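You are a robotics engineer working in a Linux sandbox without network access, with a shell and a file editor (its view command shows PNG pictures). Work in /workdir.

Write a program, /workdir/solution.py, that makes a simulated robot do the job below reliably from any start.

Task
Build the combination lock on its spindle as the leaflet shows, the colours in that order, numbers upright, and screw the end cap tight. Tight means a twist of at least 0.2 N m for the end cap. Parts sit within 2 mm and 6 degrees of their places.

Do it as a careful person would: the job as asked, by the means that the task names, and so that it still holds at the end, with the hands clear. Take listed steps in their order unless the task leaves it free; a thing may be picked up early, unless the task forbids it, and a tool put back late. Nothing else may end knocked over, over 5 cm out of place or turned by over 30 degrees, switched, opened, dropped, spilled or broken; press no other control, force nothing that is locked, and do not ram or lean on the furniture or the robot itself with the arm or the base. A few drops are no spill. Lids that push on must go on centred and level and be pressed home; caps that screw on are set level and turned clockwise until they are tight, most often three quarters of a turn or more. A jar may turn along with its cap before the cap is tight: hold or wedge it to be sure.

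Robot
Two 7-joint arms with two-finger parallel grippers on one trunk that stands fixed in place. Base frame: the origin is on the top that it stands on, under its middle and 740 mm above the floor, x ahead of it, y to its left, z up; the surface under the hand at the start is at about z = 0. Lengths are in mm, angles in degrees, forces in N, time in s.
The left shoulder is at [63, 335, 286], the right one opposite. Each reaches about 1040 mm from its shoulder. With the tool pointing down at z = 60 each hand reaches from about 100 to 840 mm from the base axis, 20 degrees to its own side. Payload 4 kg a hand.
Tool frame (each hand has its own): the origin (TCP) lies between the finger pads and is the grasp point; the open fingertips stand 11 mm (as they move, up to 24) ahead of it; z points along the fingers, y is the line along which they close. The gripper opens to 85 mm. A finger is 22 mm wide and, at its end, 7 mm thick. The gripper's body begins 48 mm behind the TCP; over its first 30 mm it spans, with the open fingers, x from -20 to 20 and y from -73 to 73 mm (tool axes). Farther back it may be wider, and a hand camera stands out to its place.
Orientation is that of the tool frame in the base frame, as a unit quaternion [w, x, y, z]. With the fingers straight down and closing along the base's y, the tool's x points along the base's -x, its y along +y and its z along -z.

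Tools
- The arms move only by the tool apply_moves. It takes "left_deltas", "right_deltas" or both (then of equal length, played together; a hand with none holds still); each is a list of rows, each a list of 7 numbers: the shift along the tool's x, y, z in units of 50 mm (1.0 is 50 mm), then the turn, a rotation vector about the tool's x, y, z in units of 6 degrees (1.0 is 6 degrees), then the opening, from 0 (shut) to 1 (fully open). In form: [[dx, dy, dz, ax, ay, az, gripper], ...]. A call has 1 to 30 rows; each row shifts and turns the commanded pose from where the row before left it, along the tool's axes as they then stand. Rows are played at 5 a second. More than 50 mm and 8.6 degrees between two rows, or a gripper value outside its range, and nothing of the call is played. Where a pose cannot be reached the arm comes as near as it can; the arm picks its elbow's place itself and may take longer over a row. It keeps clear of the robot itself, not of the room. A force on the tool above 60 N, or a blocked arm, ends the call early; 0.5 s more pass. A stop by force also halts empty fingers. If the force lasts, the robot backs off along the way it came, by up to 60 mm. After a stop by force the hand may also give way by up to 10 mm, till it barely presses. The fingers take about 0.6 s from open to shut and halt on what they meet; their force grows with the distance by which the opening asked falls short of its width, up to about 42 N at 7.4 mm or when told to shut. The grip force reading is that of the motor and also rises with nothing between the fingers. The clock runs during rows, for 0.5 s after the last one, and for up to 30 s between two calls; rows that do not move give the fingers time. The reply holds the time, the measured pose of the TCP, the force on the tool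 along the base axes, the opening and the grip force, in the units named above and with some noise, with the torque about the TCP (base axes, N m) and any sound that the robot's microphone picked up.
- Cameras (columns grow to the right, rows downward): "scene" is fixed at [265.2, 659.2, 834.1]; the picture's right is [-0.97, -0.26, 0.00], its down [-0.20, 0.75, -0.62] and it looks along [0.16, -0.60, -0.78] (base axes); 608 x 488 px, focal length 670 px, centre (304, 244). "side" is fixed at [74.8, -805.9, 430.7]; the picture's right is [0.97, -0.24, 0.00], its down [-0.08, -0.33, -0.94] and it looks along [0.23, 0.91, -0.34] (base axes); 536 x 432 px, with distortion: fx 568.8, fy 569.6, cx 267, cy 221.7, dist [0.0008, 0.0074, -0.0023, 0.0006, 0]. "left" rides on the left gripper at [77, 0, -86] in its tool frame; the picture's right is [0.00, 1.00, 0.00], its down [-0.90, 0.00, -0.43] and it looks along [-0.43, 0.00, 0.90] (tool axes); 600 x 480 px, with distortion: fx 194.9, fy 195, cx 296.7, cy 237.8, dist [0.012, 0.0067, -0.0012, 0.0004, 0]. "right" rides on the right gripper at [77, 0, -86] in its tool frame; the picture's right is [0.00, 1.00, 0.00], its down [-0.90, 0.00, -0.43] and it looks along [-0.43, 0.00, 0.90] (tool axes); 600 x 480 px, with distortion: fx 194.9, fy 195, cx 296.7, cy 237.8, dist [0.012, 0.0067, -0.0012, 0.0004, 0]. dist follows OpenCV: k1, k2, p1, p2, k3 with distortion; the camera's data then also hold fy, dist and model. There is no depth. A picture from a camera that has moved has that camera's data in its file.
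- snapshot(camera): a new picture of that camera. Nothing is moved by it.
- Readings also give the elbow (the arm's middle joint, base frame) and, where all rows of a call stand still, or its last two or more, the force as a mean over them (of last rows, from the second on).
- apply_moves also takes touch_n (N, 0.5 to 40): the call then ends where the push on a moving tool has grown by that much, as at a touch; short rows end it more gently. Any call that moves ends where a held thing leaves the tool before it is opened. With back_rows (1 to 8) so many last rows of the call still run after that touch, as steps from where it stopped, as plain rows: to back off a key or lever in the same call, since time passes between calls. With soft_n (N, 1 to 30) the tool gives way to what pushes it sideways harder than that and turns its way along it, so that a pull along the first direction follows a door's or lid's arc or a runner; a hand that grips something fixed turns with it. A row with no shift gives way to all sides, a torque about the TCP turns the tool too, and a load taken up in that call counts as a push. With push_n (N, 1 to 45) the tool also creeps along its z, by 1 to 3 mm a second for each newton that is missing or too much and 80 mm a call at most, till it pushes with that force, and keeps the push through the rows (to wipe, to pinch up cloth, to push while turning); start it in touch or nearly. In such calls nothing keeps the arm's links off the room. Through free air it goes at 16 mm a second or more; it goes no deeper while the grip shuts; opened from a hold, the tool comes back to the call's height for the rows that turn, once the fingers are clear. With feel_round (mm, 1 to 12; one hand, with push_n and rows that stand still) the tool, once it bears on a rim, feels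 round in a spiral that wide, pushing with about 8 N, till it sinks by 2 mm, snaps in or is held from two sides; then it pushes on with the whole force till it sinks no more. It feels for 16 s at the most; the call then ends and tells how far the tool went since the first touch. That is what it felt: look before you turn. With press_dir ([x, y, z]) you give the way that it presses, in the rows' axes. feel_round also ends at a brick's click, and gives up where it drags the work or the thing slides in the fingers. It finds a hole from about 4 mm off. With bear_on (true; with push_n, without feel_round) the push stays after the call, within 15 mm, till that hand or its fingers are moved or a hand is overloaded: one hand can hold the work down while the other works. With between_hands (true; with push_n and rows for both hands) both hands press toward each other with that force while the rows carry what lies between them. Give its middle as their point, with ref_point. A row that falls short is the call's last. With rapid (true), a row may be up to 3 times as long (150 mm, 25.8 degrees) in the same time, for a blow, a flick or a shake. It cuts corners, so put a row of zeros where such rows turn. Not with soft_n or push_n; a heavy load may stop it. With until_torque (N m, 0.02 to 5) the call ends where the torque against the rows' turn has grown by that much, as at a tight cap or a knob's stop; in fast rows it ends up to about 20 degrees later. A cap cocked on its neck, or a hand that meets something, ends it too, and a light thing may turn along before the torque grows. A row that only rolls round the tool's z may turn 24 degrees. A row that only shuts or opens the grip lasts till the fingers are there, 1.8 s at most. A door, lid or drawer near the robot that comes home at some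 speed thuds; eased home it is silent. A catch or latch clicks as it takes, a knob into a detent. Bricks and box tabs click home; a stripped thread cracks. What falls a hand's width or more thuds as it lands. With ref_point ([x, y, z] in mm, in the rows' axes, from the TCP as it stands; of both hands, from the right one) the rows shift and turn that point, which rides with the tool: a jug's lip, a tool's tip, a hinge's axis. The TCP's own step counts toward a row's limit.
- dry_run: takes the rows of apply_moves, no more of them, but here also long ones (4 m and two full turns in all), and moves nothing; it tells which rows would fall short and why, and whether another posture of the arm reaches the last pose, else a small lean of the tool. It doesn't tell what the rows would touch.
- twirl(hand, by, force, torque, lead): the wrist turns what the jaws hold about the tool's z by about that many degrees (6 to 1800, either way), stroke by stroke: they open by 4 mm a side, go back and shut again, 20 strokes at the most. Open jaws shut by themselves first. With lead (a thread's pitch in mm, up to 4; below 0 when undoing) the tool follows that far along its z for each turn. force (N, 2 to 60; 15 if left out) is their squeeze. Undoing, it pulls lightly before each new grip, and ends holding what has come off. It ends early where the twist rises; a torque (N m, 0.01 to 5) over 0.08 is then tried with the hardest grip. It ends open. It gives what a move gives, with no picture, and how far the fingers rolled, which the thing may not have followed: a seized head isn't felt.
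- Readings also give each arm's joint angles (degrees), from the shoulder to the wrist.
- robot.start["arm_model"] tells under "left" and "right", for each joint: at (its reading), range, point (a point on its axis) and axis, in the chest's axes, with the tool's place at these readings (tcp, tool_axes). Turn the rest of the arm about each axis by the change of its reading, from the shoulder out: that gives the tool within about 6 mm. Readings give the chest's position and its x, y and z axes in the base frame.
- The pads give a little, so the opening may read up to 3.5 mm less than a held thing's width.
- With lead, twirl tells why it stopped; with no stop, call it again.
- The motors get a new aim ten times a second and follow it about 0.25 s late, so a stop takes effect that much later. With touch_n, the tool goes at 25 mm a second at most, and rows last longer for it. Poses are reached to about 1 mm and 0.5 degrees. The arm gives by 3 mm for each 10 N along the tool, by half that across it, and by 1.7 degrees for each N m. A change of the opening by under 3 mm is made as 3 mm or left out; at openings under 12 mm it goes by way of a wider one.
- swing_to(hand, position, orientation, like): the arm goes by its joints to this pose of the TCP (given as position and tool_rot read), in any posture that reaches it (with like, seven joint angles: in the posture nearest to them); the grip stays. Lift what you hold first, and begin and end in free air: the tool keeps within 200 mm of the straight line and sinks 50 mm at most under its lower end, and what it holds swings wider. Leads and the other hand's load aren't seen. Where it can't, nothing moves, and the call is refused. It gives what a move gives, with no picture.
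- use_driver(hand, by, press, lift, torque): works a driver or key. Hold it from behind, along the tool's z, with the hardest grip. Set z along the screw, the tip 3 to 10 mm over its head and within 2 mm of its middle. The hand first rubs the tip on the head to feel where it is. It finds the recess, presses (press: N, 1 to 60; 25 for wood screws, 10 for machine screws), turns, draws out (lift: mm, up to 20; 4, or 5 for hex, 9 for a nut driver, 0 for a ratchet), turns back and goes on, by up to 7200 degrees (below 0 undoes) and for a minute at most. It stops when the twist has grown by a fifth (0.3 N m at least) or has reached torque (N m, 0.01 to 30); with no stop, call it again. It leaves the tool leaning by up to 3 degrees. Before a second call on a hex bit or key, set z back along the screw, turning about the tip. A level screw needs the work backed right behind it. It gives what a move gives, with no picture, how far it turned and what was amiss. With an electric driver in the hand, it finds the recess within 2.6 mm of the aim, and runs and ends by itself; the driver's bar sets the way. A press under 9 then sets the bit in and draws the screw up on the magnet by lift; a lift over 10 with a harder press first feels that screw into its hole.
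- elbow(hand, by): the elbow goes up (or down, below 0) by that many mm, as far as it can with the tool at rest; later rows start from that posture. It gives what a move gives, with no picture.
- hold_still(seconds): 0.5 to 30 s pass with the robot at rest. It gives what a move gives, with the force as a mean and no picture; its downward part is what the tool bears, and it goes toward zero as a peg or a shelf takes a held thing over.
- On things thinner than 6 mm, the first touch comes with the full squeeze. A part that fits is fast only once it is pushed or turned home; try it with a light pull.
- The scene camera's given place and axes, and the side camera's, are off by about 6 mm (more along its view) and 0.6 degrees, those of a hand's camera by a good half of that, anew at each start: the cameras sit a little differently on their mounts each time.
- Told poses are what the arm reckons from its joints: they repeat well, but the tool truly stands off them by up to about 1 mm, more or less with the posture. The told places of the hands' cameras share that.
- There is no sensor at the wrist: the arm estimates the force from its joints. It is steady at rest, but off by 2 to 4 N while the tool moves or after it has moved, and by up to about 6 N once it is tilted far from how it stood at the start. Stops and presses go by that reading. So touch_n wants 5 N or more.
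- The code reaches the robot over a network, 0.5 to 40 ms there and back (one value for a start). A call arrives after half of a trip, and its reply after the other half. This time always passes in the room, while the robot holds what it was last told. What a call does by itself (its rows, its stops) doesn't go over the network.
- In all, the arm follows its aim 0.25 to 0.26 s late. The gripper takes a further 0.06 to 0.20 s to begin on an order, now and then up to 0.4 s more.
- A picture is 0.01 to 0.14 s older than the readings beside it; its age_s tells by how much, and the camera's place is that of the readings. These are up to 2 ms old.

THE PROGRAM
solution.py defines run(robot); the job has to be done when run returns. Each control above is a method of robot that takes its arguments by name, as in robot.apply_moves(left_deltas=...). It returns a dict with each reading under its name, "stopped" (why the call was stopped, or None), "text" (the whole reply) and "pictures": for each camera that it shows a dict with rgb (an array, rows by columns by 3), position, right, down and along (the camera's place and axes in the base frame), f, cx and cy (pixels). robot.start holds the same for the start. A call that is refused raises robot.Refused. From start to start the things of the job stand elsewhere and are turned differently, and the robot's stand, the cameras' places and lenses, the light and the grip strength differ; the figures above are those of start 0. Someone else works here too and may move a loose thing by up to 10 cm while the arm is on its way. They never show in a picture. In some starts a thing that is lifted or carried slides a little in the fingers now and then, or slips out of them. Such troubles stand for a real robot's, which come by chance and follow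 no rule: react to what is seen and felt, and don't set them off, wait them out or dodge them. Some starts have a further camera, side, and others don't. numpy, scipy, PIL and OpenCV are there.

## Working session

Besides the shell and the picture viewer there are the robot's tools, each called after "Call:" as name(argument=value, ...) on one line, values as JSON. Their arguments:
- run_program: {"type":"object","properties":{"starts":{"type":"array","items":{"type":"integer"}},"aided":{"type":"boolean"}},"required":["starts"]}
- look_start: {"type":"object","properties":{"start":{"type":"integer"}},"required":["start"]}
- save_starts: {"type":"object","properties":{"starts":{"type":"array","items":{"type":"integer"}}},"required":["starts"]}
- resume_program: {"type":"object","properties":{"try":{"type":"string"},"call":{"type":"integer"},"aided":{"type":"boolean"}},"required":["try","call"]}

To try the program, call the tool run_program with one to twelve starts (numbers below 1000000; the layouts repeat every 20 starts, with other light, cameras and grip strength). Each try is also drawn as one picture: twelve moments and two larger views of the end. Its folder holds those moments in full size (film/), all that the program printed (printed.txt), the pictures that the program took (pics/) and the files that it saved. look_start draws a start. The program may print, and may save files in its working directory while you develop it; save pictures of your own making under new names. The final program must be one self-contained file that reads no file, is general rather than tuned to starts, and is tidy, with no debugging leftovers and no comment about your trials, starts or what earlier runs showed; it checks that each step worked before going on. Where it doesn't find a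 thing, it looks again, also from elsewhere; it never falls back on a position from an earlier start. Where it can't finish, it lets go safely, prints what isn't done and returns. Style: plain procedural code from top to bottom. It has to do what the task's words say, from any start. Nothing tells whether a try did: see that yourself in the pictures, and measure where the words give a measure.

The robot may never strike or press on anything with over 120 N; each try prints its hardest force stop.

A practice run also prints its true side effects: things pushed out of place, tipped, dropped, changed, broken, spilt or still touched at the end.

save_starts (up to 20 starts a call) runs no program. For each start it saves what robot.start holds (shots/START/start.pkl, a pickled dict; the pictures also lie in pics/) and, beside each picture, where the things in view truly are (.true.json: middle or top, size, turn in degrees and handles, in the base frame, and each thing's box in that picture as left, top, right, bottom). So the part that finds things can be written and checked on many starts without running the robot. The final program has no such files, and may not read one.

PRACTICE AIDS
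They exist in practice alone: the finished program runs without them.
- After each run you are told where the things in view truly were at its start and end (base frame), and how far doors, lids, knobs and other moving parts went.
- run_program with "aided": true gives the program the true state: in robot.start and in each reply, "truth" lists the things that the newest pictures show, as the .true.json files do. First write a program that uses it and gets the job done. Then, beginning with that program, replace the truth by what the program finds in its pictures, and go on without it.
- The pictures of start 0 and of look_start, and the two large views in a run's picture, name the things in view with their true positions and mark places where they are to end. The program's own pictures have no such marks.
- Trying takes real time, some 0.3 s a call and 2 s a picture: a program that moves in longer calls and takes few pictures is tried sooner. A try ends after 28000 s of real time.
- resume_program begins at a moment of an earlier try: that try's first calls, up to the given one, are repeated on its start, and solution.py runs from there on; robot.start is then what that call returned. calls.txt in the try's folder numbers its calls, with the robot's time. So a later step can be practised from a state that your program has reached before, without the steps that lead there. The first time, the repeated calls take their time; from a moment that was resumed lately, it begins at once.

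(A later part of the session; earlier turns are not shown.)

```bash
cd /workdir; cat src/p3_vision.py src/p4_find.py
```

```text
# ---------------------------------------------------------------- pictures

def project(view, points):
    """Pixels of points in the base frame, and their depth along the view."""
    x, y, depth = np.moveaxis((points - view["position"]) @ view["frame"], -1, 0)
    x, y = x / np.maximum(depth, 1.0), y / np.maximum(depth, 1.0)
    k1, k2, p1, p2, k3 = view["dist"]
    r2 = np.minimum(x * x + y * y, 9.0)
    bulge = 1 + r2 * (k1 + r2 * (k2 + r2 * k3))
    column = view["f"] * (x * bulge + 2 * p1 * x * y + p2 * (r2 + 2 * x * x)) + view["cx"]
    row = view["fy"] * (y * bulge + 2 * p2 * x * y + p1 * (r2 + 2 * y * y)) + view["cy"]
    return column, row, depth


def sample(view, layer, points):
    """What one of the view's layers shows at these points."""
    column, row, _ = project(view, points)
    flat = [np.float32(a).reshape(len(a), -1) for a in (column, row)]
    values = cv2.remap(view[layer], *flat, cv2.INTER_LINEAR, borderMode=cv2.BORDER_REPLICATE)
    return values.reshape(column.shape + view[layer].shape[2:])


def in_sight(view, points):
    """Which points lie in the picture and are not hidden by the camera's own gripper."""
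    column, row, depth = project(view, points)
    rows, columns = view["rgb"].shape[:2]
    inside = (depth > 20) & (column > 2) & (column < columns - 3) & (row > 2) & (row < rows - 3)
    position, axes = view["tool"]
    eye = (view["position"] - position) @ axes
    way = (points - view["position"]) @ axes
    gap, tip = view["opening"] / 2, fingertip(view["opening"])
    for face in (11.0, 0.0, -11.0):
        share = (face - eye[0]) / np.minimum(way[..., 0], -1e-3)
        across, along = np.abs(eye[1] + share * way[..., 1]), eye[2] + share * way[..., 2]
        finger = (along < tip + 2) & (across > gap - 1.5) & (across < gap + 11 + 1.1 * (tip - along))
        inside &= (share > 1) | ~(finger | (along < -38))
    return inside


def make_view(picture, tool, opening, mount):
    """A picture with its camera's place corrected by the measured mount, and its colour layers."""
    frame = np.column_stack([unit(np.array(picture[key], float)) for key in ("right", "down", "along")])
    view = {key: picture[key] for key in ("rgb", "f", "cx", "cy")}
    view.update(fy=picture.get("fy", picture["f"]), dist=picture.get("dist", np.zeros(5)), opening=opening)
    axes = tool[1]
    told = np.array(picture["position"], float)
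    view["tool"] = (told - axes @ CAMERA_IN_TOOL, axes)
    view["bias"] = view["tool"][0] - tool[0]
    view["position"] = told + axes @ mount[:3]
    view["frame"] = rotation(axes @ mount[3:]) @ frame
    view["shades"] = shades(np.float32(picture["rgb"]))
    view["tones"] = np.float32(picture["rgb"] @ np.array([[0.33, 1.0, 0.5], [0.34, -1.0, 0.5], [0.33, 0.0, -1.0]]))
    return view


def shades(rgb):
    """Lightness, redness and yellowness on a log scale, so that gains only shift them."""
    red, green, blue = np.moveaxis(np.log(rgb + 12.0), -1, 0)
    return np.float32(np.stack([(red + green + blue) / 3, red - green, (red + green) / 2 - blue], axis=-1))


# ---------------------------------------------------------------- fitting outlines to edges

def nearest_edges(view, points, normals, reach, stress):
    """Offset in pixels along each normal to the best edge within reach, and that edge's contrast."""
    pixel = np.linalg.norm(points - view["position"], axis=-1) / view["f"]
    offsets = np.arange(-reach - 1.5, reach + 1.6, 0.5)
    profile = sample(view, "tones", points[..., None, :] + (pixel[..., None] * normals)[..., None, :] * offsets[:, None])
    light = profile[..., 0].mean(axis=-1, keepdims=True) + 15.0
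    contrast = np.linalg.norm((profile[..., 3:, :] - profile[..., :-3, :]) * np.float32(stress), axis=-1) / light
    offsets = (offsets[3:] + offsets[:-3]) / 2
    before, middle, after = contrast[..., :-2], contrast[..., 1:-1], contrast[..., 2:]
    merit = np.sqrt(middle) * np.exp(-0.7 * (offsets[1:-1] / reach) ** 2) * (middle >= np.maximum(before, after))
    best = np.argmax(merit, axis=-1)[..., None]
    before, middle, after, merit = (np.take_along_axis(a, best, -1)[..., 0] for a in (before, middle, after, merit))
    fraction = np.clip(0.5 * (after - before) / (2 * middle - before - after + 1e-6), -0.5, 0.5)
    return offsets[1:-1][best[..., 0]] + 0.5 * fraction, middle * (merit > 0), pixel


def align(outline, centres, frames, views, reaches, spread, stress=(1.0, 1.0, 1.0), masked=True):
    """Move each of several poses of a model until its outline lies on edges in all the views.

    `outline(centres, frames, eye)` gives points, tangents and which of them show. `spread` is how
    far each pose may stray, in mm and degrees along the base axes. Returns the poses and, for each,
    the share of its outline that edges bear out."""
    centres, frames = np.array(centres, float), np.array(frames, float)
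    stiffness = np.diag(1.0 / (np.array(spread) * ([1.0] * 3 + [np.pi / 180] * 3)) ** 2)
    strayed = np.zeros((len(centres), 6))
    for reach in reaches:
        system = np.tile(stiffness, (len(centres), 1, 1))
        pull = -strayed @ stiffness
        support, count = np.zeros(len(centres)), np.zeros(len(centres))
        for view in views:
            points, tangents, shown = outline(centres, frames, view["position"])
            if masked:
                shown = shown & in_sight(view, points)
            normals = unit(np.cross(tangents, points - view["position"]))
            gap, contrast, pixel = nearest_edges(view, points, normals, reach, stress)
            sure = shown * contrast ** 2 / (contrast ** 2 + 0.07 ** 2)
            weight = sure / (1 + (gap / (0.35 * reach)) ** 2) ** 2
            slope = np.concatenate([normals, np.cross(points - centres[:, None], normals)], -1) / pixel[..., None]
            system += np.einsum("kn,kni,knj->kij", weight, slope, slope)
            pull += np.einsum("kn,kni->ki", weight * gap, slope)
            support += np.sum(sure * np.exp(-(gap / 0.8) ** 2), axis=1)
            count += np.sum(shown, axis=1)
        step = np.linalg.solve(system, pull[..., None])[..., 0]
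        strayed += step
        centres += step[:, :3]
        frames = Rotation.from_rotvec(step[:, 3:]).as_matrix() @ frames
    return centres, frames, support / (count + 10.0)


def line_outline(segments, spacing):
    """Outline of a rigid model that is made of straight edges."""
    points, tangents = [], []
    for start, end in np.array(segments, float):
        count = int(np.ceil(np.linalg.norm(end - start) / spacing))
        points += [start + (end - start) * (i + 0.5) / count for i in range(count)]
        tangents += [unit(end - start)] * count

    def outline(centres, frames, eye):
        turned = np.transpose(frames, (0, 2, 1))
        return centres[:, None] + points @ turned, tangents @ turned, np.ones((len(centres), len(points)), bool)

    return outline


def tube_outline(outer, bore, low, high, count=28):
    """Outline of a tube that reaches from `low` to `high` along the z axis of its frame."""
    angles = (np.arange(count) + 0.5) * 2 * np.pi / count
    cos, sin = np.cos(angles)[:, None], np.sin(angles)[:, None]
    length = high - low
    levels = np.linspace(-0.5, 0.5, int(length / 2.5) + 2)[1:-1, None] * length

    def outline(centres, frames, eye):
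        axis = frames[:, None, :, 2]
        middle = centres[:, None] + axis * (low + high) / 2
        rise = np.sum((eye - middle) * axis, axis=-1, keepdims=True)
        axis, rise = axis * np.where(rise < 0, -1, 1), np.abs(rise)
        toward = eye - middle - rise * axis
        reach = np.linalg.norm(toward, axis=-1, keepdims=True)
        toward = unit(toward)
        aside = np.cross(axis, toward)
        radial, round_way = cos * toward + sin * aside, cos * aside - sin * toward
        pixel = np.hypot(rise, reach) / 195
        slant = length / (rise + length / 2)
        everywhere = np.ones(radial.shape[:2] + (1,), bool)
        curves = [(middle + axis * length / 2 + outer * radial, round_way, everywhere),
                  (middle - axis * length / 2 + outer * radial, round_way, (reach * cos - outer) * slant > 1.5 * pixel)]
        if bore:
            through = np.linalg.norm(bore * radial + (reach * toward - bore * radial) * slant, axis=-1, keepdims=True)
            curves += [(middle + axis * length / 2 + bore * radial, round_way, everywhere & (rise > 0.25 * reach)),
                       (middle - axis * length / 2 + bore * radial, round_way, through < bore - 1.5 * pixel)]
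        graze = np.minimum(outer / (reach + 1e-6), 1.0)
        for side in (-1, 1):
            points = middle + outer * (graze * toward + side * np.sqrt(1 - graze ** 2) * aside) + levels * axis
            curves.append((points, axis + 0 * points, (reach * slant > 3 * pixel) & (graze < 0.9) & (levels == levels)))
        points, tangents, shown = (np.concatenate(parts, axis=1) for parts in zip(*curves))
        return points, tangents, shown[..., 0]

    return outline


def joined(*outlines):
    def outline(centres, frames, eye):
        return [np.concatenate(parts, axis=1) for parts in zip(*(each(centres, frames, eye) for each in outlines))]

    return outline


def seen_from(side, whole):
    """An outline that shows only to an eye on this side of its frame's z axis."""
    def outline(centres, frames, eye):
        points, tangents, shown = whole(centres, frames, eye)
        return points, tangents, shown & (side * np.sum(unit(eye - points) * frames[:, None, :, 2], axis=-1) > 0.1)

    return outline


def measure_mount(views):
    """How far a hand's camera sits off its told place, from where it sees the open finger pads.

    Returns the shift and the turn in the tool's axes, and how well the pads were matched."""
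    edges = PAD_EDGES + [0, views[0]["opening"] / 2, 0]
    outline = line_outline(np.vstack([edges, edges * [1, -1, 1]]) - CAMERA_IN_TOOL, 1.0)
    frame = np.mean([view["tool"][1].T @ view["frame"] for view in views], axis=0)
    blend = dict(views[0], position=CAMERA_IN_TOOL, frame=frame, tones=np.mean([view["tones"] for view in views], axis=0))
    starts = CAMERA_IN_TOOL + np.array(list(itertools.product(np.arange(-8, 9, 2), repeat=3)))
    centres, frames, scores = align(outline, starts, [np.eye(3)] * len(starts), [blend], (3, 2, 1.5, 1.5, 1.5),
                                    (8, 8, 8, 0.15, 0.15, 0.3), masked=False)
    best = np.argmax(scores)
    turn = -Rotation.from_matrix(frames[best]).as_rotvec(degrees=True)
    return np.append(CAMERA_IN_TOOL - centres[best], turn), scores[best]


# ---------------------------------------------------------------- finding things

def stress_for(kind):
    """Weights of lightness, redness and yellowness in edges; brass glints too much to trust its lightness."""
    return (0.5, 1.0, 1.3) if kind == "hub" else (1.0, 1.0, 1.0)


def gaps_below(job, kind, centres, frames):
    """Height of a part's lowest point over the table or the board, for each of several poses."""
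    outer, _, height = SHAPES[kind]
    rim = np.array([level_way(angle) * (outer - 0.5) + UP * level * height
                    for angle in range(0, 360, 10) for level in (-0.5, 0.0, 0.5)])
    points = centres[:, None] + rim @ np.transpose(frames, (0, 2, 1))
    return np.min(points[..., 2] - ground(job, points, -2.0), axis=1)


def tilt_of(axis):
    return np.degrees(np.arccos(np.minimum(np.abs(axis[..., 2]), 1.0)))


def part_outline(kind):
    """A part's outline; the cap shows its crown from one side and its hole from the other."""
    outline = tube_outline(*OUTLINES[kind])
    if kind == "cap":
        return joined(outline, seen_from(1, tube_outline(CROWN_RADIUS, 0, 6.49, 6.5, 14)),
                      seen_from(-1, tube_outline(SHAFT_RADIUS, 0, -9.5, -9.49, 20)))
    return outline


def tilted(tilt, heading):
    return np.cos(np.radians(tilt)) * UP + np.sin(np.radians(tilt)) * level_way(heading)


def fit_part(job, views, kind, near, thorough):
    """The resting pose near a place in which a part of this kind best explains the edges in the views."""
    outline, stress = part_outline(kind), stress_for(kind)
    offsets = [np.zeros(3)] + (around(4.5) + around(9.0, 10) if thorough else around(5.0, 3))
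    ways = [tilted(tilt, heading) for tilt, step in (((25, 60), (50, 45), (90, 15)) if thorough else ((35, 90), (90, 90)))
            for heading in range(0, 180 if tilt == 90 and kind != "cap" else 360, step)]
    fits = []
    for axes, spread in (([UP, -UP] if kind == "cap" else [UP], (5, 5, 0.6, 0.3, 0.3, 0.3)), (ways, (5, 5, 2.5, 20, 20, 20))):
        frames = np.array([upright_frame(axis) for axis in axes for _ in offsets])
        centres = np.array([near + offset for _ in axes for offset in offsets])
        centres[:, 2] -= gaps_below(job, kind, centres, frames)
        if kind == "spacer" and axes is not ways:
            centres, frames = np.vstack([centres, centres + UP * SPACER_STAND]), np.vstack([frames, frames])
        centres, frames, scores = align(outline, centres, frames, views, (4, 3, 2), spread, stress)
        best = np.argsort(-scores)[:16]
        centres, frames, scores = align(outline, centres[best], frames[best], views, (2, 1.5, 1.5, 1.5), spread, stress)
        if axes is ways:
            tilt = tilt_of(frames[:, :, 2])
            least = np.degrees(np.arcsin(BOARD_TOP / 2 / SHAPES[kind][0])) - 2
            unpropped = ((np.abs(on_board(job, centres) + 4) > SHAPES[kind][0]) | (tilt < least)) & (tilt < 78)
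            floating = np.maximum(np.abs(gaps_below(job, kind, centres, frames)) - 2.0, 0)
            scores = scores - 0.02 - 0.15 * unpropped - 0.03 * floating - 0.2 * (tilt < 9)
        fits += zip(scores, centres, frames[:, :, 2])
    score, centre, axis = max(fits, key=lambda fit: fit[0])
    axis = axis if kind == "cap" else axis * np.sign(axis[2])
    return {"kind": kind, "centre": centre, "axis": axis if tilt_of(axis) > 9 else UP * np.sign(axis[2]), "score": score}


def silhouette(rays, eye, axis, kind):
    """How far each ray from the eye is blocked by a part that lies at the origin, from 0 to 1."""
    outer, bore, low, high = OUTLINES[kind]
    slope = rays @ axis
    slope = np.where(np.abs(slope) < 1e-4, 1e-4, slope)
    ends = np.sort([(level - eye @ axis) / slope for level in (low, high)], axis=0)
    start, way = eye - (eye @ axis) * axis, rays - slope[..., None] * axis
    square, cross = np.sum(way * way, axis=-1) + 1e-9, way @ start
    first, last, nearest = (np.sqrt(np.abs(square * t * t + 2 * cross * t + start @ start))
                            for t in (*ends, np.clip(-cross / square, *ends)))
    return np.float32(np.clip(0.5 + np.minimum(outer - nearest, np.maximum(first, last) - bore), 0, 1))


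def brass_at(view, points):
    """From 1 where a view shows brass, or its glint, to -1 where it shows what lies round it."""
    shade, seen = sample(view, "shades", points) - view["grey"], in_sight(view, points)
    golden = shade[..., 2] - shade[..., 1]
    brass = np.clip((golden - 0.25 - 0.45 * np.median(golden)) / 0.1, -1, 1)
    glint = np.clip((shade[..., 0] - np.percentile(shade[..., 0], 75) - 0.13) / 0.06, -1, 0.7)
    return np.float32(np.maximum(brass, glint) * seen)


def fit_hub(job, views, near):
    """The resting pose near a place whose silhouette best covers the brass in the views.

    Brass glints too much for its edges to tell how a hub lies."""
    cell, side, play = 0.7, 24, 20
    near = np.append(near[:2], ground(job, near) + 7)
    across = np.arange(-side - play, side + play + 1) * cell
    patches = []
    for view in views:
        sight = upright_frame(unit(view["position"] - near))
        points = across[None, :, None] * sight[:, 0] + across[:, None, None] * sight[:, 1]
        rays = (points + near - view["position"])[play:-play, play:-play]
        patches.append((view["position"] - near, sight, rays, brass_at(view, near + points)))
    fits = [{"kind": "hub", "centre": near, "axis": UP, "score": 0.0, "merit": -np.inf}]
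    if np.mean([np.sum(brass[play:-play, play:-play] > 0) for *_, brass in patches]) < 120:
        return fits[0]
    places = plan_grid(near - 9, near + 9.5, 0.0, 1.0).reshape(-1, 3)
    for tilt, step, span in ((0, 360, 360), (18, 45, 360), (32, 20, 360), (45, 15, 360), (58, 20, 360), (90, 10, 180)):
        for heading in range(0, span, step):
            axis = tilted(tilt, heading)
            centres = places - UP * gaps_below(job, "hub", places, upright_frame(axis)[None])[:, None]
            merit, dice = 0.0, 0.0
            for eye, sight, rays, brass in patches:
                mask = silhouette(rays, eye, axis, "hub")
                cover = cv2.dilate(cv2.matchTemplate(brass, mask, cv2.TM_CCORR), np.ones((2, 2)))
                shifts = np.clip(np.round((centres - near) @ sight[:, :2] / cell + 0.5).astype(int) + play, 0, 2 * play)
                covered = cover[shifts[:, 1], shifts[:, 0]]
                whole = np.sum(np.maximum(brass, 0) * (np.hypot(across, across[:, None]) < 22))
                merit, dice = merit + covered / 700, dice + (covered + mask.sum()) / (whole + mask.sum())
            propped = (np.abs(on_board(job, centres) + 4) < 11) | (tilt in (0, 90))
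            merit = merit / len(views) - 0.03 * (tilt > 0) - 0.08 * ~propped
            best = np.argmax(merit)
            fits.append({"kind": "hub", "centre": centres[best], "axis": axis, "merit": merit[best],
                         "score": 2 * (dice[best] / len(views) - 0.55)})
    return max(fits, key=lambda fit: fit["merit"])


def plan_grid(low, high, z, cell=2.0):
    x, y = np.meshgrid(np.arange(low[0], high[0], cell), np.arange(low[1], high[1], cell), indexing="ij")
    return np.stack([x, y, np.full_like(x, z)], axis=-1)


def steepness(view, points):
    """How well a view shows these points from above: 0 where hidden or seen at a graze."""
    way = unit(view["position"] - points)
    return in_sight(view, points) * np.clip(way[..., 2] - 0.5, 0, 1)


def find_board(views):
    """The wooden board as a rectangle: its middle, axes and half sizes."""
    grid = plan_grid((0, -600), (680, 600), BOARD_TOP)
    votes, weights = 0.0, 1e-6
    for view in views:
        warmth = view["shades"][..., 1:] @ np.float32([0.5, 0.87])
        view["wooden"] = np.float32(np.abs(cv2.blur(warmth, (3, 3)) - np.percentile(warmth, 40) - 0.34) < 0.17)
        weight = steepness(view, grid)
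        votes, weights = votes + weight * sample(view, "wooden", grid), weights + weight
    wood = cv2.morphologyEx(np.uint8(votes / weights > 0.5), cv2.MORPH_OPEN, np.ones((3, 3)))
    contours = cv2.findContours(wood, cv2.RETR_EXTERNAL, cv2.CHAIN_APPROX_NONE)[0]
    if not contours or max(map(cv2.contourArea, contours)) < 20000:
        return None
    columns, rows = max(contours, key=cv2.contourArea)[:, 0].T
    edge = grid[rows, columns, :2]
    fits = []
    for angle in np.arange(-30, 30, 0.25):
        axes = rotation(UP * angle)[:2, :2]
        local, sides, count = edge @ axes, [], 0
        for values, sign in itertools.product(local.T, (-1, 1)):
            outermost = np.sort(sign * values[sign * values > np.max(sign * values) - 45])
            crowd = np.searchsorted(outermost, outermost + 3.0) - np.arange(len(outermost))
            first = np.argmax(crowd)
            sides.append(sign * (outermost[first:first + crowd[first]].mean() + 1.0))
            count += crowd[first]
        fits.append((count - abs(angle), np.reshape(sides, (2, 2)), axes))
    _, sides, axes = max(fits, key=lambda fit: fit[0])
    return {"middle": axes @ sides.mean(axis=1), "axes": axes, "half": np.diff(sides)[:, 0] / 2}


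def grey_shade(job, view):
    """The shade of a grey as light as the board in this view, or None if little of the board shows."""
    board = job["board"]
    points = plan_grid(-board["half"] + 8, board["half"] - 8, BOARD_TOP, 8.0).reshape(-1, 3)
    points[:, :2] = board["middle"] + points[:, :2] @ board["axes"].T
    points = points[steepness(view, points) > 0]
    return np.median(sample(view, "shades", points), axis=0) - WOOD_TINT if len(points) > 40 else None


def oddness(views, grid):
    """How much each cell of the grid differs from the table or board round it."""
    total, weights = 0.0, 1e-6
    for view in views:
        shade = sample(view, "shades", grid) - view["grey"]
        coded = np.uint8(np.clip(shade * [60, 100, 100] + 128, 0, 255))
        difference = (np.float32(coded) - cv2.medianBlur(coded, 33)) / [60 * 0.5, 100 * 0.25, 100 * 0.25]
        weight = steepness(view, grid)
        total, weights = total + weight * np.minimum(np.linalg.norm(difference, axis=-1), 1.0), weights + weight
    return np.float32(total / weights)


def blobs(odd, grid, radius, most):
    """Places where a patch of this radius stands out from what lies round it, the clearest first."""
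    distance = 2.0 * np.hypot(*np.mgrid[-16:17, -16:17])
    disc, halo = distance < radius + 1, (distance > radius + 3) & (distance < radius + 10)
    values = cv2.GaussianBlur(cv2.filter2D(odd, -1, disc / disc.sum() - 0.6 * halo / halo.sum()), (0, 0), 1.0)
    found = (values == cv2.dilate(values, np.uint8(distance < radius + 2))) & (values > 0.08)
    return grid[found][np.argsort(-values[found])][:most]


def tint(shade):
    """Hue in degrees and saturation of a shade that is counted from grey."""
    return np.degrees(np.arctan2(shade[..., 2], shade[..., 1])), np.hypot(shade[..., 1], shade[..., 2])


def name_by_colour(views, part):
    """What a fitted part is called, or None if its colour does not suit its kind."""
    outer, bore, _, top = OUTLINES[part["kind"]]
    radial = np.array([level_way(angle) for angle in range(0, 360, 15)]) @ upright_frame(part["axis"]).T
    seen = []
    for view in views:
        way = unit(view["position"] - part["centre"])
        wall = outer * radial[radial @ way > 0.6]
        face = radial * (outer + bore) / 2 + part["axis"] * top * np.sign(way @ part["axis"])
        points = part["centre"] + (np.vstack([face, wall, wall]) if abs(way @ part["axis"]) > 0.5 else wall)
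        seen += list((sample(view, "shades", points) - view["grey"])[in_sight(view, points)])
    if len(seen) < 5:
        return None
    seen = np.array(seen)
    if part["kind"] in ("ring", "hub"):  # glare washes their colours out in places
        seen = seen[tint(seen)[1] >= np.percentile(tint(seen)[1], 60)]
    shade = np.median(seen, axis=0)
    hue, saturation = tint(shade)
    if part["kind"] == "ring":
        name = min(HUES, key=lambda colour: abs(wrap(hue - HUES[colour])))
        least = 0.5 if 45 < hue < 120 and part["score"] < 0.55 else 0.36  # wood and brass have these hues too
        return name if saturation > least and abs(wrap(hue - HUES[name])) < 18 else None
    suits = {"hub": 60 < hue < 100 and saturation > 0.3, "cap": saturation < 0.15 and shade[0] < -0.4}
    return part["kind"] if suits.get(part["kind"], saturation < 0.18 and shade[0] > -0.7) else None


def fine_detail(image):
    detail = cv2.GaussianBlur(image, (0, 0), 0.8) - cv2.GaussianBlur(image, (0, 0), 2.0)
    return detail - cv2.blur(detail, (24, 1), borderType=cv2.BORDER_REFLECT)


def uprightness(view, ring):
    """How much better the numbers on a flat ring's wall match upright than upside down; 0 if they do not show."""
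    glyphs = np.float32([[".+#".index(mark) for mark in word] for word in DIGITS.split()]).reshape(11, 10, 8)
    strip = fine_detail(np.hstack([np.pad(cv2.resize(glyphs[:, digit % 10], (12, 16)), ((1, 1), (6, 6)))
                                   for digit in range(14)]))
    toward = unit((view["position"] - ring["centre"]) * [1, 1, 0])
    radial = np.array([rotation(UP * angle) @ toward for angle in np.arange(-54, 55, 1.5)])
    wall = ring["centre"] + OUTLINES["ring"][0] * radial + np.arange(5.75, -6, -0.5)[:, None, None] * UP
    ink = fine_detail(np.log(sample(view, "tones", wall)[..., 0] + 12)) * (-1 if ring["name"] == "yellow" else 1)
    upright, inverted = (max(cv2.matchTemplate(strip, image[row:row + 18].copy(), cv2.TM_CCOEFF_NORMED).max()
                             for row in range(7)) for image in (ink, ink[::-1, ::-1]))
    return (upright - inverted) * (max(upright, inverted) > 0.42)


def identify(job, views, near, kinds, thorough):
    """The fits of these kinds of part near a place whose colour suits them."""
    views = [view for view in views if steepness(view, near) > 0]
    fits = [fit_hub(job, views, near) if kind == "hub" else fit_part(job, views, kind, near, thorough)
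            for kind in kinds if views]
    fits = [dict(fit, name=name_by_colour(views, fit)) for fit in fits]
    return [fit for fit in fits if fit["name"]]


def is_free(parts, place, distance):
    return all(apart(place, part["centre"]) > distance for part in parts)


def find_parts(job, views, wanted):
    """The best matches in the views for the names that are wanted, no two in the same place."""
    middle, half = job["board"]["middle"], job["board"]["half"]
    grid = plan_grid(middle - half - [130, 130], middle + half + [70, 130], BOARD_TOP + 6)
    odd = oddness(views, grid) * (terrain(dict(job, parts=[]), grid) < 60)
    job["odd"] = (grid, odd)
    small, large = blobs(odd, grid, 12.0, 40), blobs(odd, grid, 19.0, 40)
    parts, wanted = [], list(wanted)
    for thorough, most, least in ((False, 40, 0.48), (True, 6, 0.45), (True, 40, 0.3)):
        kinds = {kind_of(name) for name in wanted}
        fits = [fit for places, group in ((small, kinds if thorough else kinds & {"hub"}), (large, kinds - {"hub"}))
                for near in [place for place in places if is_free(parts, place, 16)][:most]
                for fit in identify(job, views, near, group, thorough)]
        for fit in sorted(fits, key=lambda fit: -fit["score"]):
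            refuted = [part for part in job["refuted"] if part["name"] == fit["name"]]
            if (fit["name"] in wanted and fit["score"] > least and is_free(parts, fit["centre"], 20)
                    and is_free(refuted, fit["centre"], 6)):
                wanted.remove(fit["name"])
                parts.append(fit)
    return parts


def find_spindle(job, views):
    """The spindle's tip, over the middle of the largest dark thing on the board."""
    middle, half = job["board"]["middle"], job["board"]["half"]
    grid = plan_grid(middle - half, middle + half, SEAT_Z - 10)
    dark, weights = 0.0, 1e-6
    for view in views:
        weight = steepness(view, grid)
        dark, weights = dark + weight * ((sample(view, "shades", grid) - view["grey"])[..., 0] < -0.4), weights + weight
    dark = cv2.GaussianBlur(dark / weights, (0, 0), 9) * (on_board(job, grid) > 30)
    body = grid[np.unravel_index(np.argmax(dark), dark.shape)]
    starts = plan_grid(body - 12, body + 13, TIP_Z, 4.0).reshape(-1, 3)
    outline = joined(tube_outline(TIP_RADIUS, 0, SHOULDER_Z - TIP_Z, 0),
                     tube_outline(SHAFT_RADIUS, 0, SEAT_Z - TIP_Z, SHOULDER_Z - TIP_Z))
    centres, _, scores = align(outline, starts, [np.eye(3)] * len(starts), views, (4, 3, 2, 1.5),
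                               (5, 5, 1, 0.1, 0.1, 0.1))
    return centres[np.argmax(scores)] if dark.max() > 0.5 else None


def leaflet_grid(job):
    """Points on the leaflet's page, row by row from its foot, 2 mm apart."""
    board = job["board"]
    across, up = np.meshgrid(np.arange(-330.0, 330.0, 2.0), np.arange(-30.0, 220.0, 2.0))
    local = np.stack([board["half"][0] + LEAFLET_GAP + up * np.sin(np.radians(LEAFLET_LEAN)), across], axis=-1)
    return np.dstack([board["middle"] + local @ board["axes"].T, up * np.cos(np.radians(LEAFLET_LEAN))])


def read_colours(job, view):
    """The colour bands of the finished lock on the leaflet, from the bottom up, and how clear they are."""
    grid = leaflet_grid(job)
    shade, seen = sample(view, "shades", grid), in_sight(view, grid)
    if np.sum(seen) < 1000:
        return 0.0, None
    paper = np.median(shade[seen & (shade[..., 0] >= np.percentile(shade[seen, 0], 70))], axis=0)
    hue, saturation = tint(shade - paper)
    misses = np.abs(wrap(hue[..., None] - list(HUES.values())))
    bands = (misses == misses.min(axis=-1, keepdims=True)) & (seen & (saturation > 0.25))[..., None]
    bands = np.dstack([cv2.blur(np.float32(band), (7, 3)) for band in np.moveaxis(bands, -1, 0)])
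    readings = []
    for pitch, order in itertools.product(np.arange(5.0, 7.6, 0.5), itertools.permutations(range(len(HUES)))):
        firsts = [int(round(pitch * k)) for k in range(len(HUES))]
        stack = np.min([bands[first:first + len(bands) - firsts[-1], :, i] for first, i in zip(firsts, order)], axis=0)
        readings.append((stack.max(), [list(HUES)[i] for i in order]))
    return max(readings)
```

```bash
cd /workdir; cat src/p5_look.py src/p6_work.py
```

```text
# ---------------------------------------------------------------- looking about

def shoot(job, hand):
    picture = job["robot"].snapshot(camera=hand)["pictures"][hand]
    return picture, measured(job, hand), job["reading"][hand + "_opening"]


def develop(job, hand, shot):
    view = make_view(*shot, job["mount"][hand])
    grey = grey_shade(job, view)
    view["grey"] = job["grey"][hand] = job["grey"].get(hand, np.zeros(3)) if grey is None else grey
    return view


def look(job, hand):
    return develop(job, hand, shoot(job, hand))


def sweep(job, turn):
    """Pictures of the work place from above, by each hand in turn; every sweep takes them from other places."""
    shots = {}
    sway = (0.0, -1.0, 0.6)[turn % 3]
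    for hand in sorted(HANDS, key=lambda hand: abs(measured(job, hand)[0][1])):
        park(job, other(hand))
        set_opening(job, hand, FULL_OPENING)
        axes, shots[hand] = tool_axes(-90 * SIDE[hand], 25), []
        for x, y in ((300 - 20 * sway, 170 + 30 * sway), (350 + 25 * sway, 40 + 45 * sway),
                     (260 - 25 * sway, -90 + 45 * sway), (320 + 40 * sway, -230)):
            go(job, hand, np.array([x, y * SIDE[hand], 300.0]) - axes @ CAMERA_IN_TOOL, axes)
            shots[hand].append(shoot(job, hand))
    return shots


def survey(job):
    """Find the board, the spindle and the parts that are still to be fitted."""
    shots = sweep(job, job["sweeps"])
    job["sweeps"] += 1
    for hand in HANDS:
        if job["mount score"].get(hand, 0.0) < 0.8:
            mount, score = measure_mount([make_view(*shot, np.zeros(6)) for shot in shots[hand]])
            if score > job["mount score"].get(hand, 0.0):
                job["mount"][hand], job["mount score"][hand] = mount, score
    if "board" not in job:
        board = find_board([make_view(*shot, job["mount"][hand]) for hand in HANDS for shot in shots[hand]])
        if board is None:
            return
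        job["board"] = board
    views = [develop(job, hand, shot) for hand in HANDS for shot in shots[hand]]
    if "tip" not in job:
        tip = find_spindle(job, views)
        if tip is None:
            return
        job["tip"] = tip
    job["parts"] = find_parts(job, views, job["to fit"])


def go_to_best(job, hand, options):
    """Go to the best of the scored poses that the arm can get to."""
    return any(go(job, hand, position, axes) for _, position, axes in sorted(options, key=lambda o: -o[0])[:4])


def comfort(job, hand, position, axes):
    """How well a pose suits the arm; it falls steeply once the leeway is used up."""
    room = leeway(job, hand, position, axes)
    return min(room, 12.0) + 3 * min(room, 0.0)


def roll_between(job, hand, pose, other_pose):
    return abs(posture(job["arm"][hand], *pose)[5] - posture(job["arm"][hand], *other_pose)[5])


def read_leaflet(job):
    """The order of the rings' colours in the leaflet's picture of the finished lock."""
    board, normal = job["board"], rotation([0, LEAFLET_LEAN, 0]) @ [-1.0, 0.0, 0.0]
    for across, distance in ((-90, 240), (-60, 280), (0, 300), (-140, 220), (90, 260)):
        foot = board["middle"] + board["axes"] @ [board["half"][0] + LEAFLET_GAP, across]
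        target = np.append(foot, 0.0) + 75 * (rotation([0, LEAFLET_LEAN, 0]) @ UP)
        eye = target + distance * unit(normal + 0.7 * UP)
        options = {hand: [] for hand in HANDS}
        for hand, heading, lean in itertools.product(HANDS, range(-90, 91, 15), (20, 33, 45)):
            axes = tool_axes(heading, lean)
            position = eye - axes @ CAMERA_IN_TOOL
            aslant = angle_between(target - eye, axes[:, 2])
            cramped = min(0.0, clearance(job, position, axes, hand_points(FULL_OPENING)) - 10)
            options[hand].append((comfort(job, hand, position, axes) - aslant / 5 + cramped, position, axes))
        hand = max(HANDS, key=lambda hand: max(option[0] for option in options[hand]))
        park(job, other(hand))
        go_to_best(job, hand, options[hand])
        clearness, colours = read_colours(job, look(job, hand))
        if clearness > 0.55:
            return colours
    raise Unfinished("the colours on the leaflet could not be read")


def look_closely(job, hand, centre, avoid, towards, style):
    """A near view of a place, along another line than those to avoid and with the wrist rolled much as in `towards`."""
    leans, places, slant = VIEW_STYLES[style]
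    points, options = hand_points(job["reading"][hand + "_opening"]), []
    for heading, lean, place in itertools.product(range(-180, 180, 20), leans, places):
        axes = tool_axes(heading, lean)
        position = centre - axes @ place
        lift = max(0.0, 12 - clearance(job, position, axes, points))
        position = position + UP * lift
        sight = position + axes @ CAMERA_IN_TOOL - centre
        line = centre + np.linspace(0, min(1.0, (TIP_Z - centre[2]) / sight[2]), 12)[:, None] * sight
        hidden = 1 < np.min(apart(line, job["tip"])) < 26
        novelty = min(angle_between(sight, way) for way in avoid)
        off_slant = max(0.0, abs(angle_between(sight, UP) - slant) - 12)
        options.append((comfort(job, hand, position, axes) - lift / 3 + min(novelty, 28) / 2 - 15 * hidden
                        - off_slant / 2.5 - roll_between(job, hand, (position, axes), towards) / 15, position, axes))
    go_to_best(job, hand, options)
    return look(job, hand)


# ---------------------------------------------------------------- taking hold of parts

def pad_cover(part, position, axes):
    """Length of the part's wall, along its axis, that the shut pads bear on."""
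    outer, _, height = SHAPES[part["kind"]]
    wall = (part["centre"] + np.linspace(-0.48, 0.48, 25)[:, None] * height * part["axis"] - position) @ axes
    return height * np.mean((np.abs(wall[:, 0]) < 10.5) & (np.abs(wall[:, 2] - fingertip(2 * outer) + 16) < 15.7))


def open_width(part):
    return 2 * SHAPES[part["kind"]][0] + 13


def grasp_pose(job, part, points, heading, lean, ahead):
    """The pose that takes a part by its wall, as low as suits it and as the surroundings allow."""
    outer, _, height = SHAPES[part["kind"]]
    axes = tool_axes(heading, lean)
    side = 1.0 if lean >= 0 else -1.0
    depth = 6.5 if part["kind"] == "spacer" or tilt_of(part["axis"]) > 9 else height / 2 - 4.0
    corner = part["centre"] - UP * depth + level_way(heading) * (ahead - side * np.interp(abs(lean), [0, 33], [11, 1.5]))
    position = corner - axes @ [-11 * side, 0, fingertip(2 * outer)]
    least = 0.6 if part["kind"] == "spacer" else 1.5
    return position + UP * max(0.0, least - clearance(job, position, axes, points, part)), axes


def work_lean(job, part):
    """The lean in which a part is taken to the spindle; the cap is turned about the tool's axis."""
    on_stand = part["centre"][2] > BOARD_TOP + SPACER_STAND / 2
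    return 0.0 if part["kind"] == "cap" or (part["kind"] == "spacer" and not on_stand) else WORK_LEAN


def spindle_axes(job, hand, lean):
    """Tool axes with this lean, in the order in which they suit the arm all the way down the spindle."""
    others = {key: value for key, value in job.items() if key != "tip"}
    options = []
    for heading in range(-180, 180, 10):
        axes = tool_axes(heading, lean)
        low, high = (np.append(job["tip"][:2], z) - axes @ [-8.5, 0, 22] for z in (SEAT_Z if lean else 70, TIP_Z + 30))
        beside = high - (30 if lean else 68) * level_way(heading)
        score = min(comfort(job, hand, position, axes) for position in (low, high, beside))
        score += min(0.0, *(clearance(others, position, axes, hand_points(50)) - 8 for position in (low, beside)))
        options.append((score - roll_between(job, hand, (high, axes), measured(job, hand)) / 60, axes))
    return [axes for _, axes in sorted(options, key=lambda option: -option[0])]


def lean_to_part(part, axes):
    """The lean that the tool would have if the part in it were brought level, and right side up if that matters."""
    axis = part["axis"] @ axes
    lean = np.degrees(np.arctan2(axis[0], -axis[2]))
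    return lean if part["kind"] in ("ring", "cap") else (lean + 90) % 180 - 90


def ways_to_grasp(part):
    """Headings, leans and offsets along the pads: the usual ones first, then those for tight places."""
    if tilt_of(part["axis"]) > 9:
        downhill = np.degrees(np.arctan2(part["axis"][1], part["axis"][0]))
        return [itertools.product([downhill + turn + skew for turn in (0, 180) for skew in skews], leans, aheads)
                for skews, leans, aheads in (((-10, 0, 10), range(-40, 60, 8), (-4, 0, 4)),
                                             ((-25, -17, -5, 5, 17, 25), range(-48, 64, 6), (-7, -3, 3, 7)))]
    return [itertools.product(range(-180, 180, 15), (0.0, 16.0, WORK_LEAN), (0,)),
            itertools.product(range(-175, 180, 10), (-40, -28, -18, -9, 0, 9, 18, 25, WORK_LEAN, 42, 52), (-5, 0, 5))]


def plan_grasp(job, part, hands):
    """The best way to take a part: straight to the spindle if it lies flat, else to lay it down flat first.

    A part that is upside down is first stood on its side. Returns None if there is no room for any way."""
    (outer, _, height), tilt = SHAPES[part["kind"]], angle_between(UP, part["axis"])
    points = np.vstack([hand_points(open_width(part)), hand_points(2 * outer)])
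    failed = [plan for plan in job["failed"] if apart(plan["place"], part["centre"]) < 15]
    plans = []
    for ways in ways_to_grasp(part):
        for heading, lean, ahead in ways:
            level_lean = lean_to_part(part, tool_axes(heading, lean))
            askew = abs(level_lean - np.clip(level_lean, *SET_DOWN_LEANS))
            if askew > 55 if tilt < 110 else abs(askew - 90) > 9:
                continue
            pose = grasp_pose(job, part, points, heading, lean, ahead)
            share = min(pad_cover(part, *pose) / min(height - 0.5, 7.0), 1.0)
            room = room_to_spindle(job, *pose, open_width(part))
            if share < 0.45 or room < 3:
                continue
            direct = tilt <= 9 and lean == work_lean(job, part) and ahead == 0
            score = 30 * share + 14 * direct - 10 * abs(part["axis"] @ pose[1][:, 1]) - abs(ahead) / 3
            score -= 4 * max(0.0, 9 - room) + max(0.0, askew - 14) / 2 * (tilt < 110)
            for hand in hands:
                ease = min(comfort(job, hand, pose[0] + UP * rise, pose[1]) for rise in (0, 60))
                reach = apart(pose[0], job["arm"][hand]["shoulder"])
                tried = sum(4 + 12 * (np.linalg.norm(turn_between(plan["pose"][1], pose[1])) < 25)
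                            for plan in failed if plan["hand"] == hand)
                plans.append({"score": score + ease - max(0.0, reach - 400) / 12 - tried, "hand": hand, "pose": pose,
                              "place": part["centre"], "direct": direct, "level lean": level_lean})
        if any(plan["score"] > 28 for plan in plans):
            break
    now = {hand: measured(job, hand) for hand in hands}
    return max(plans, default=None,
               key=lambda plan: plan["score"] - roll_between(job, plan["hand"], plan["pose"], now[plan["hand"]]) / 90)


def examine(job, hand, part, towards):
    """Fit a part anew to two near views of it. Returns whether it is there."""
    first = look_closely(job, hand, part["centre"], [UP], towards, "above")
    second = look_closely(job, hand, part["centre"], [UP, first["position"] - part["centre"]], towards, "above")
    fits = identify(job, [first, second], part["centre"], [part["kind"]], True)
    if fits and fits[0]["name"] == part["name"] and fits[0]["score"] > 0.31:
        axis = fits[0]["axis"]
        part.update(fits[0], axis=-axis if part["kind"] == "ring" and axis @ part["axis"] < -0.5 else axis)
        return True
    return False


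def is_upside_down(job, hand, ring, towards):
    """Read the numbers on a flat ring's wall, from as many sides as it takes."""
    sights, verdict = [UP], 0.0
    while len(sights) < 6 and -0.25 < verdict < 0.12:
        view = look_closely(job, hand, ring["centre"], sights, towards, "wall")
        sights.append(view["position"] - ring["centre"])
        centre, _, _ = refit(view, ring, (1.5, 1.5, 0.3, 0.5, 0.5, 0.5), [np.zeros(3)])
        verdict += uprightness(view, dict(ring, centre=centre))
    return verdict < -0.08


def refit(view, part, spread, offsets):
    """Match a part whose pose is nearly known to one view. Returns its centre, its axis and the score."""
    centres = part["centre"] + np.array(offsets)
    centres, frames, scores = align(part_outline(part["kind"]), centres,
                                    [upright_frame(part["axis"])] * len(centres), [view], (3, 2, 1.5, 1.5), spread,
                                    stress_for(part["kind"]))
    best = np.argmax(scores)
    return centres[best], frames[best][:, 2], scores[best]


def forget(job, part):
    job["parts"] = [known for known in job["parts"] if known is not part]


def is_empty(job, hand):
    return job["reading"][hand + "_opening"] < 10


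def holds(job, hand, part):
    return -3.8 < job["reading"][hand + "_opening"] - 2 * SHAPES[part["kind"]][0] < 2.0


def take(job, part, plan):
    """Check from just above that the part is still there, then grip and lift it.

    Returns its centre in the tool's axes, or None if the hand is empty."""
    hand, (position, axes) = plan["hand"], plan["pose"]
    if not go(job, hand, position + UP * 28, axes):
        return None
    view = look(job, hand)
    if part["kind"] == "hub":
        centre, score = map(fit_hub(job, [view], part["centre"]).get, ("centre", "score"))
    else:
        centre, _, score = refit(view, part, (3, 3, 0.3, 1, 1, 1), [np.zeros(3)] + around(2.5))
    if score < 0.2 or apart(centre, part["centre"]) > 5:
        return None
    held = (part["centre"] - position) @ axes
    position = position + (centre - part["centre"] - view["bias"]) * [1, 1, 0]
    settle(job, hand, position + UP * 20, axes, 0.5)
    follow(job, hand, [(position + UP * 8, axes), (position, axes)], step=4.0, touch_n=9)
    if measured(job, hand)[0][2] < position[2] + 1.5:
        set_opening(job, hand, 0.0)
        if holds(job, hand, part):
            shift(job, hand, UP * 30, step=8.0)
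    if holds(job, hand, part):
        forget(job, part)
        return held
    set_opening(job, hand, open_width(part))
    shift(job, hand, UP * 30, step=8.0)
    return None


def set_down(job, hand, part, held, level_lean):
    """Put the held part on a free spot of the board: level, or on its side if the hand cannot lean that far."""
    outer, _, height = SHAPES[part["kind"]]
    grid, odd = job["odd"]
    spots = grid[::6, ::6][cv2.dilate(odd, np.ones((2 * int(outer / 2) + 7,) * 2))[::6, ::6] < 0.4]
    spots = [spot for spot in spots if on_board(job, spot) > outer + 14 and apart(spot, job["tip"]) > 85
             and is_free(job["parts"], spot, 55)]
    here, lean = measured(job, hand), np.clip(level_lean, *SET_DOWN_LEANS)
    askew = level_lean - lean
    rest = np.abs(level_way(askew)) @ [height / 2, outer, 0]
    options = []
    for spot, heading in itertools.product(spots, heading_of(here[1]) + np.arange(-90, 91, 30)):
        axes = tool_axes(heading, lean)
        position = np.append(spot[:2], BOARD_TOP + rest) - axes @ held
        reach = apart(spot, job["arm"][hand]["shoulder"])
        options.append((comfort(job, hand, position, axes) - apart(spot, here[0]) / 60 - abs(reach - 360) / 30
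                        - roll_between(job, hand, (position, axes), here) / 45, position, axes))
    options = sorted(options, key=lambda option: -option[0])[:60]
    lifts = [max(0.0, 1.0 - clearance(job, *option[1:], hand_points(2 * outer + 4))) for option in options]
    go_to_best(job, hand, [(score - 2 * lift, position + UP * (lift + 15), axes)
                           for (score, position, axes), lift in zip(options, lifts)])
    if holds(job, hand, part):
        lower(job, hand, held, outer, rest)
        position, axes = measured(job, hand)
        axis, rest = (np.sign(askew) * level_way(heading_of(axes)), outer) if abs(askew) > 70 else (UP, height / 2)
        job["parts"].append(dict(part, centre=np.append((position + axes @ held)[:2], BOARD_TOP + rest), axis=axis))
    set_opening(job, hand, open_width(part))
    shift(job, hand, UP * 35, step=10.0)


def lower(job, hand, held, outer, rest):
    """Let the hand down until a finger meets what lies below, or the held part does, its centre at `rest` above it."""
    position, axes = measured(job, hand)
    centre = position + axes @ held
    room = min(clearance(job, position, axes, hand_points(2 * outer)) - 0.5, centre[2] - ground(job, centre) - rest + 2)
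    shift(job, hand, -UP * max(0.0, room - 13.5))
    shift(job, hand, -UP * min(room, 13.5), step=1.5, touch_n=5)


def fetch(job, name):
    """Get a part of this name into a hand, level and ready for the spindle.

    Returns the hand, the part and its centre in the tool's axes."""
    for _ in range(18):
        choices = [(part, plan_grasp(job, part, HANDS)) for part in job["parts"] if part["name"] == name]
        choices = [(part, plan) for part, plan in choices if plan]
        if not choices:
            survey(job)
            if not any(part["name"] == name for part in job["parts"]):
                job["refuted"].clear()
            continue
        part, plan = max(choices, key=lambda choice: choice[1]["score"] + 60 * min(choice[0]["score"], 0.55))
        hand = plan["hand"]
        park(job, other(hand))
        set_opening(job, hand, open_width(part))
        if not examine(job, hand, part, plan["pose"]):
            job["refuted"].append(part)
            survey(job)
            continue
        best = plan_grasp(job, part, [hand])
        if best and best["direct"] and part["kind"] == "ring" and is_upside_down(job, hand, part, best["pose"]):
            part["axis"] = -UP
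            continue
        held = take(job, part, best) if best and best["score"] > min(plan["score"] - 15, 10) else None
        if held is None:
            job["failed"].append(best or plan)
        elif best["direct"]:
            return hand, part, held
        else:
            set_down(job, hand, part, held, best["level lean"])
    raise Unfinished(f"the {name} could not be found or picked up")
```

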